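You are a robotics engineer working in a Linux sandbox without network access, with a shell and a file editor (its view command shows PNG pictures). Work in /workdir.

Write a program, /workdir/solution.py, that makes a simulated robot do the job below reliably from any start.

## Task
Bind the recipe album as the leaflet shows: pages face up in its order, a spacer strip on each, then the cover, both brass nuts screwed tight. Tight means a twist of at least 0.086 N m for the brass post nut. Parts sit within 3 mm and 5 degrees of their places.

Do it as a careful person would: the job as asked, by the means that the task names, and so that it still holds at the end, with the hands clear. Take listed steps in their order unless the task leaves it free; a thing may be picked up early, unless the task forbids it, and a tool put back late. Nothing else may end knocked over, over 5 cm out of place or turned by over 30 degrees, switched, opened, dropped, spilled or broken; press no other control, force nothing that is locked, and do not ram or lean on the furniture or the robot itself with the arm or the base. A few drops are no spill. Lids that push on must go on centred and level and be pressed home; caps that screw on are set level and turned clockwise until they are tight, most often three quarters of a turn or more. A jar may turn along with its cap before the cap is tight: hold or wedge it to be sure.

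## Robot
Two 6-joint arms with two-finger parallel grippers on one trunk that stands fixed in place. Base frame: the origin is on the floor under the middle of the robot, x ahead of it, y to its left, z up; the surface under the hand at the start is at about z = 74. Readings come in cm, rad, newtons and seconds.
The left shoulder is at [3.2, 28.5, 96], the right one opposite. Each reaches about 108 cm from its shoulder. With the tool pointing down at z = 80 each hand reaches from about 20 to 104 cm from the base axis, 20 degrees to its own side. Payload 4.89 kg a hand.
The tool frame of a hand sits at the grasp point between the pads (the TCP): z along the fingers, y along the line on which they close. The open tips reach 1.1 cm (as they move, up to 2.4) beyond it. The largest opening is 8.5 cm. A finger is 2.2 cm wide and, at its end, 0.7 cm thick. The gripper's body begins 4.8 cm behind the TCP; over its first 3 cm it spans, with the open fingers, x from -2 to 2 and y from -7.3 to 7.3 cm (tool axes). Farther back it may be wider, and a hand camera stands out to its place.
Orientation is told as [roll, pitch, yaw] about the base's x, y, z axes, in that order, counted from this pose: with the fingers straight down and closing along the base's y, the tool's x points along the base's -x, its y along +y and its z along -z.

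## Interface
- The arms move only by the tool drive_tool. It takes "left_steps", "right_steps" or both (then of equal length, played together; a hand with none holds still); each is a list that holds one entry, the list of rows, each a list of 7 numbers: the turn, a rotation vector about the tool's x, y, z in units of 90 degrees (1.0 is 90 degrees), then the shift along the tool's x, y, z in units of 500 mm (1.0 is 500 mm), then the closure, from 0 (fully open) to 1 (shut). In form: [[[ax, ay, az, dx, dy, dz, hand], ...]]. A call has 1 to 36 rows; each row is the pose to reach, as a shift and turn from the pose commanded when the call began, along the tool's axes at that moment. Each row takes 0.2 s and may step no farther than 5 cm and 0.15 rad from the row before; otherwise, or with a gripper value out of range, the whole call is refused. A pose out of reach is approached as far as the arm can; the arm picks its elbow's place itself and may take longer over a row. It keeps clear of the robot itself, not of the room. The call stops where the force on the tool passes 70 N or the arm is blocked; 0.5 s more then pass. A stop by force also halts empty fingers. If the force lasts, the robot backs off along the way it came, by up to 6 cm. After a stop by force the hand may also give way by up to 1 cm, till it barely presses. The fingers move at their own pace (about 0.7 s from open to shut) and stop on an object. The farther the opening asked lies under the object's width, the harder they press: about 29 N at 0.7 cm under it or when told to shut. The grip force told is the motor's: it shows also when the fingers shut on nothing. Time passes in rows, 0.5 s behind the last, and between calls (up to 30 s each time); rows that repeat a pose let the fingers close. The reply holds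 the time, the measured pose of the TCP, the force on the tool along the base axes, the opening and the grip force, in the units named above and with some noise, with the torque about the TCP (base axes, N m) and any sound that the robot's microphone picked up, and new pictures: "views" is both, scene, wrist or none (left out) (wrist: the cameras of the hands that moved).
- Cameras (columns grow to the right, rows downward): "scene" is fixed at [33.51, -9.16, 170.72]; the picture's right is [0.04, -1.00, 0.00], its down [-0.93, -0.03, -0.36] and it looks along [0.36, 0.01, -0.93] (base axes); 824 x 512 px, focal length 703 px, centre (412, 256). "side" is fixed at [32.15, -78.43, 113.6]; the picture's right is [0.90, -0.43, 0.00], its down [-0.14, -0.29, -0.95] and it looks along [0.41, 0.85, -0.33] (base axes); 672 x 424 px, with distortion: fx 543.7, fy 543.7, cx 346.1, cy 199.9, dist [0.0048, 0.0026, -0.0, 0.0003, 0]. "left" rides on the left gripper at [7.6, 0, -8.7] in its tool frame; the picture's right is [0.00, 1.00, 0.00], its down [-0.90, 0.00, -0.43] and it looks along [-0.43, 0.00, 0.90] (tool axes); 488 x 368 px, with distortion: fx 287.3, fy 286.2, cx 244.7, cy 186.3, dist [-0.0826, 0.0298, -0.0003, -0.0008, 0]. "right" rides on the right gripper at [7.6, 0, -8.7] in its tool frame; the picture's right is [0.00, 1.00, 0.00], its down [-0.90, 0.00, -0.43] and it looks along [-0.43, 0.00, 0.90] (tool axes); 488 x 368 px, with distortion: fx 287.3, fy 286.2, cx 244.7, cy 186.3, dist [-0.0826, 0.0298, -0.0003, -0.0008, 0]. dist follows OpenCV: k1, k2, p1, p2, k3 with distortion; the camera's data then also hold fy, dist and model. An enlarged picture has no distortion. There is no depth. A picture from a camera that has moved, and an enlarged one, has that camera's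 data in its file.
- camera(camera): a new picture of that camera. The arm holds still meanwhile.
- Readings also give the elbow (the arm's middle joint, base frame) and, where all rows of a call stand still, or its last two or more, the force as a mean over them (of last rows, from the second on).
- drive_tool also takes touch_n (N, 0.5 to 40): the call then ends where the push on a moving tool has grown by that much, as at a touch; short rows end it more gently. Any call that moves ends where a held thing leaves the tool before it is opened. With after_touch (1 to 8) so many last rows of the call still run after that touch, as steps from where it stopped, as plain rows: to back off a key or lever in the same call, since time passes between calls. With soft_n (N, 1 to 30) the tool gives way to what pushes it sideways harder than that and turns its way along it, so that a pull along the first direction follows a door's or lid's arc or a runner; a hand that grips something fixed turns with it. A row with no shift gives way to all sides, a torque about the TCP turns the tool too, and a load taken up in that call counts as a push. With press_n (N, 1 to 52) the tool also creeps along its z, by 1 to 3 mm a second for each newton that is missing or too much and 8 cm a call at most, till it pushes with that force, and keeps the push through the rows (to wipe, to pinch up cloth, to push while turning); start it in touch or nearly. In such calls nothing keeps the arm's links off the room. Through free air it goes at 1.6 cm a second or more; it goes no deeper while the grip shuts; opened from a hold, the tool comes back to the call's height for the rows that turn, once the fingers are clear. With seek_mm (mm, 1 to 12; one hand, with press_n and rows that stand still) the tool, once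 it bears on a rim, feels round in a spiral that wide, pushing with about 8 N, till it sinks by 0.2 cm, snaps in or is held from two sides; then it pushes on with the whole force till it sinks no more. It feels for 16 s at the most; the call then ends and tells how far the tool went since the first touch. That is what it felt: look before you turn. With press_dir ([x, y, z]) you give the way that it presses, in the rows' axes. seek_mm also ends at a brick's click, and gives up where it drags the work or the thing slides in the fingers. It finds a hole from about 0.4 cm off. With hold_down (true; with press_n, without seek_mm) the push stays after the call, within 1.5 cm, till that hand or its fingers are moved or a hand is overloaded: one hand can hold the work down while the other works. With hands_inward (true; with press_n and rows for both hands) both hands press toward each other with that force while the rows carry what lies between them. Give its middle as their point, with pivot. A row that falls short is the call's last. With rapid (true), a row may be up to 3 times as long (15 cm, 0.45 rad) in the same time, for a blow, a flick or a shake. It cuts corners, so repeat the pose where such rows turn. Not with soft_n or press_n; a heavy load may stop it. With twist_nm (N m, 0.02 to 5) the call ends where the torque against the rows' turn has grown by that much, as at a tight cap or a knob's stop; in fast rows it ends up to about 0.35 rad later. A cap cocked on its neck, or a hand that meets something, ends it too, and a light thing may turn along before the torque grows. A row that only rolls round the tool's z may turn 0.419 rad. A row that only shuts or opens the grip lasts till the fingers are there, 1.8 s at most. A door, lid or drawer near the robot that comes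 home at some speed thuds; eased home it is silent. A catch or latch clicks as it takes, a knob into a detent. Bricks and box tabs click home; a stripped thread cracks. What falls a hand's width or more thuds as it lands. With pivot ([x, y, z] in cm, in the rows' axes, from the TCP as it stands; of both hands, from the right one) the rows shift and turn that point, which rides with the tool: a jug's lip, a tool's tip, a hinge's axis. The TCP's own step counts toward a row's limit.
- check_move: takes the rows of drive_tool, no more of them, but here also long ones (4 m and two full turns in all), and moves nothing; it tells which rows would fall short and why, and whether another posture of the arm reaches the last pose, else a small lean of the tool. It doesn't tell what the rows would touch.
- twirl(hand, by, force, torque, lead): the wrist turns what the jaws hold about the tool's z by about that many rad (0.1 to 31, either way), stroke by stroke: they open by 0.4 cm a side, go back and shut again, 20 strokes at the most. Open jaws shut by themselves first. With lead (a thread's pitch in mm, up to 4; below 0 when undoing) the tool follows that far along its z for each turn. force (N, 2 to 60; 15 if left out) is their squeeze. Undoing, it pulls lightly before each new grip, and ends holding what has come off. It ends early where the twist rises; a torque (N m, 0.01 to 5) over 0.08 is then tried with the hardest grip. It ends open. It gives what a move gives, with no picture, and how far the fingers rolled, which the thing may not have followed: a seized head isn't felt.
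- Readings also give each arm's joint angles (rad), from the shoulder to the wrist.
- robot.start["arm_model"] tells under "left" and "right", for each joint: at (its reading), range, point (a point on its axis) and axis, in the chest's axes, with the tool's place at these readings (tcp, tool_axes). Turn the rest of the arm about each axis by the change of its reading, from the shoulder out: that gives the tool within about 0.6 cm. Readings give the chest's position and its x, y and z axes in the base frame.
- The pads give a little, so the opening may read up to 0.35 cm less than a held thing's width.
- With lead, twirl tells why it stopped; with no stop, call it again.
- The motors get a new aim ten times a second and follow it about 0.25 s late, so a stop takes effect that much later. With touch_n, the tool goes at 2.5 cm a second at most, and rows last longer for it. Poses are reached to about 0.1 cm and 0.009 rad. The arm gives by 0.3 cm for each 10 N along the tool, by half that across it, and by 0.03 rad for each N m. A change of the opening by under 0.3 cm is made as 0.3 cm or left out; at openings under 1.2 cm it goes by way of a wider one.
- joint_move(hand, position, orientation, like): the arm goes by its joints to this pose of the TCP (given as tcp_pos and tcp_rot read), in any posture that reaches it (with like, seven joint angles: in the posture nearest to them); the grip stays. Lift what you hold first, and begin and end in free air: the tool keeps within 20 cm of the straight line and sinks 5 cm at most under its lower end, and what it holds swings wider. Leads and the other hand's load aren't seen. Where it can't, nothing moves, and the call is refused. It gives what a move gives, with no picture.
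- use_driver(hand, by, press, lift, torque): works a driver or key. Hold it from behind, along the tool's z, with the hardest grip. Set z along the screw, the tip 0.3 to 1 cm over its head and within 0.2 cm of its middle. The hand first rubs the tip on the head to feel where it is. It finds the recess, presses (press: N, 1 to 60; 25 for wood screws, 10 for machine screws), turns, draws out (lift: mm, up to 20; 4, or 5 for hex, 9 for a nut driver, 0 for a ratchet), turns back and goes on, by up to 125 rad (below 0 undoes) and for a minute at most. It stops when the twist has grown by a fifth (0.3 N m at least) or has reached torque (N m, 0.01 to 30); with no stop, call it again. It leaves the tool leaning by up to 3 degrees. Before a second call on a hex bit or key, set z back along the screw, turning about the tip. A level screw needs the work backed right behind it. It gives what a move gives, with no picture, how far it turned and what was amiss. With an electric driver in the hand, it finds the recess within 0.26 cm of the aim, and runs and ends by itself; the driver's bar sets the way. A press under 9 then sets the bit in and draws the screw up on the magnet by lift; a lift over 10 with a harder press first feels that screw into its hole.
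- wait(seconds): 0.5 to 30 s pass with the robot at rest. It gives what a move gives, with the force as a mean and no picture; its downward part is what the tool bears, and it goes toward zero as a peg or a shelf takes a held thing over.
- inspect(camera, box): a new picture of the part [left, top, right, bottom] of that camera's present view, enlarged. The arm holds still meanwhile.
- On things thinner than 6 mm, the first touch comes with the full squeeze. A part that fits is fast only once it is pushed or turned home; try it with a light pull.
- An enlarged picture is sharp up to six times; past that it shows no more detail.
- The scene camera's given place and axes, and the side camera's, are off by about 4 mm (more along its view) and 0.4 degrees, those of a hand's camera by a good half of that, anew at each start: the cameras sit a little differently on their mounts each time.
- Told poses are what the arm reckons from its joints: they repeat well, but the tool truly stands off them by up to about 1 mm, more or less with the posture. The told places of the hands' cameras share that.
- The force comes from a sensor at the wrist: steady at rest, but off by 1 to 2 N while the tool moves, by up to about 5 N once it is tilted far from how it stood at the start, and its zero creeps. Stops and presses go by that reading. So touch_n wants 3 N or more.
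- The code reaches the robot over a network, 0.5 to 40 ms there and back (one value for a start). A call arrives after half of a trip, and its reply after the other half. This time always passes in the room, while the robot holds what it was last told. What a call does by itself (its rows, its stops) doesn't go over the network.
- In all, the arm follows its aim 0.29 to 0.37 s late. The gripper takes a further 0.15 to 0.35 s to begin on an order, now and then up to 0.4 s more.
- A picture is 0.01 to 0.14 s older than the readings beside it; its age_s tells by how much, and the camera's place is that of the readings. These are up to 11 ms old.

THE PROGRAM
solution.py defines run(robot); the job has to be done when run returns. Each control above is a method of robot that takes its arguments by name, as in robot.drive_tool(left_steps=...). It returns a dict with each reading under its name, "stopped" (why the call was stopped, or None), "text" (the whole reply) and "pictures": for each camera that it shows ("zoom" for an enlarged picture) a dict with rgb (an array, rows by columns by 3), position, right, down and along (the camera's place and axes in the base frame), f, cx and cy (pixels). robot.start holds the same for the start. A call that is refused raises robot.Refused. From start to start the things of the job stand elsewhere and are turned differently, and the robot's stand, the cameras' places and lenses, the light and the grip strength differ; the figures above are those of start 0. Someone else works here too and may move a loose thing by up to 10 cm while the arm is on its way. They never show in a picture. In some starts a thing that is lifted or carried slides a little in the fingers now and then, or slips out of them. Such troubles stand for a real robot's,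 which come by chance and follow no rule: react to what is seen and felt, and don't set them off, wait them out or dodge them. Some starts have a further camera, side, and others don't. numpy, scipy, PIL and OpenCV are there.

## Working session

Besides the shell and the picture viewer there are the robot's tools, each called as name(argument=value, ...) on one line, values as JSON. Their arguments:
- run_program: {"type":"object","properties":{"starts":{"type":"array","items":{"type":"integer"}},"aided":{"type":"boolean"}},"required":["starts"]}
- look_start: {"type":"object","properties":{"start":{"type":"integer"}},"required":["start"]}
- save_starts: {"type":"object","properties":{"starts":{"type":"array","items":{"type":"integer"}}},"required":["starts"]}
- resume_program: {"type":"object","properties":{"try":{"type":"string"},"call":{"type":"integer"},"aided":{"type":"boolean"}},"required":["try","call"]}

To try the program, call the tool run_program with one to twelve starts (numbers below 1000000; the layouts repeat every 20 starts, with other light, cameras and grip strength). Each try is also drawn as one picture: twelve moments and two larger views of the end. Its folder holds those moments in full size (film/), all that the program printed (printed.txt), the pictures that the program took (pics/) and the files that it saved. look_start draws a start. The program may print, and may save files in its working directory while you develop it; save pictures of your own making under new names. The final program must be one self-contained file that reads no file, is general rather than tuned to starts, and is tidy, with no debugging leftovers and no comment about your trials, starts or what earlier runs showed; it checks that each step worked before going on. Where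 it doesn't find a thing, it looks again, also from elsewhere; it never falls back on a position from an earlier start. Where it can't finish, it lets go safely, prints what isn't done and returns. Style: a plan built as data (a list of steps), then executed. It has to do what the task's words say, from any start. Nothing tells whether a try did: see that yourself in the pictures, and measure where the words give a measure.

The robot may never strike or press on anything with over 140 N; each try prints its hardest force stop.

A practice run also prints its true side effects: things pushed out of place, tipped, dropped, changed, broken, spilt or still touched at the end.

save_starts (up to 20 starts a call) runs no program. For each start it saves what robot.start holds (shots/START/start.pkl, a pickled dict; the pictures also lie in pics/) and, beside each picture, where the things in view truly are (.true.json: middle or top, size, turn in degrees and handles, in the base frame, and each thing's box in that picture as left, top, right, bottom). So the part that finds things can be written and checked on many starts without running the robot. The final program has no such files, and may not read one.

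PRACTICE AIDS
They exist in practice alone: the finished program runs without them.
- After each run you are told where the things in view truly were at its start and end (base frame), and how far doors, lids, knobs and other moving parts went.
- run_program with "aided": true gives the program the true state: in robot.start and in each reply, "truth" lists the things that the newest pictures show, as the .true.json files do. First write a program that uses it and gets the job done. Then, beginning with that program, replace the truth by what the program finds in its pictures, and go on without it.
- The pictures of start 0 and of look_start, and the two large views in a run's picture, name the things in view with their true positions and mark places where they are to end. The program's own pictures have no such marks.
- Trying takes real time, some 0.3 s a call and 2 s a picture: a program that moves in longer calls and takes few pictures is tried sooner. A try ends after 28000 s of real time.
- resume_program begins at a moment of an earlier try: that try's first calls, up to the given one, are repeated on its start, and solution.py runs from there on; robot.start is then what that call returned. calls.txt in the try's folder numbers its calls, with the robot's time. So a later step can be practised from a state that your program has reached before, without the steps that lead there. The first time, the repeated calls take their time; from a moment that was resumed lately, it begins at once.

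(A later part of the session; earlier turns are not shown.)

View /tmp/ends042.png

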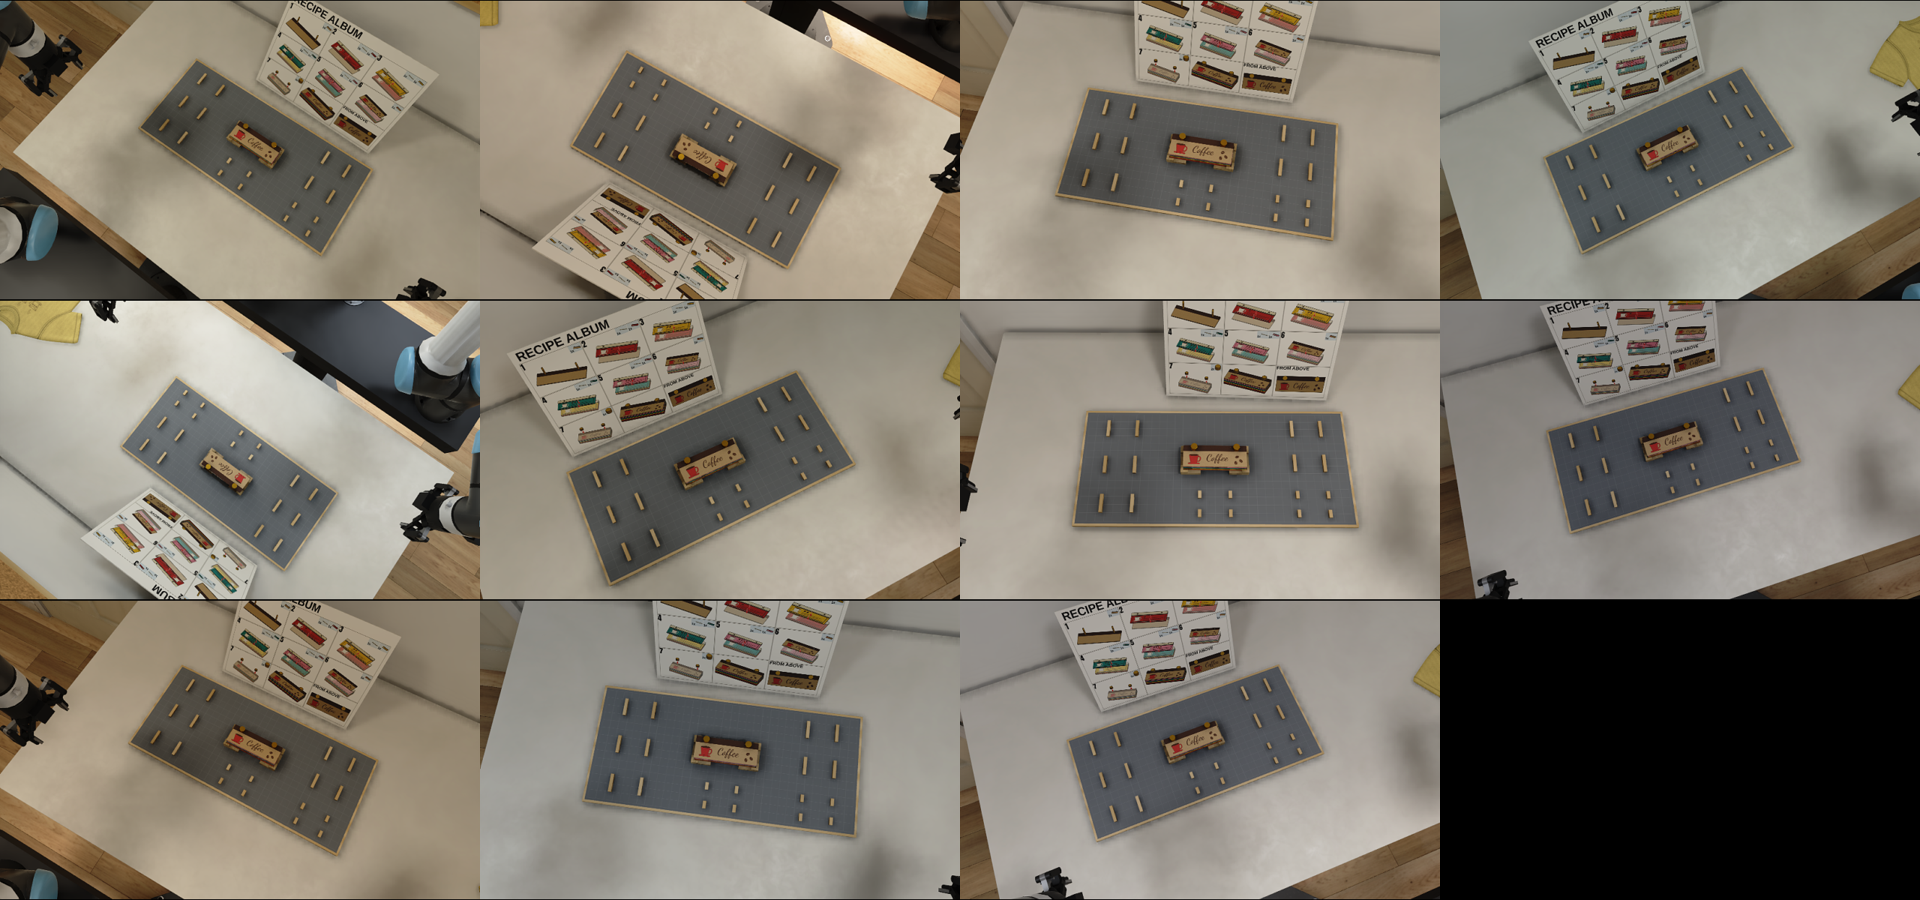

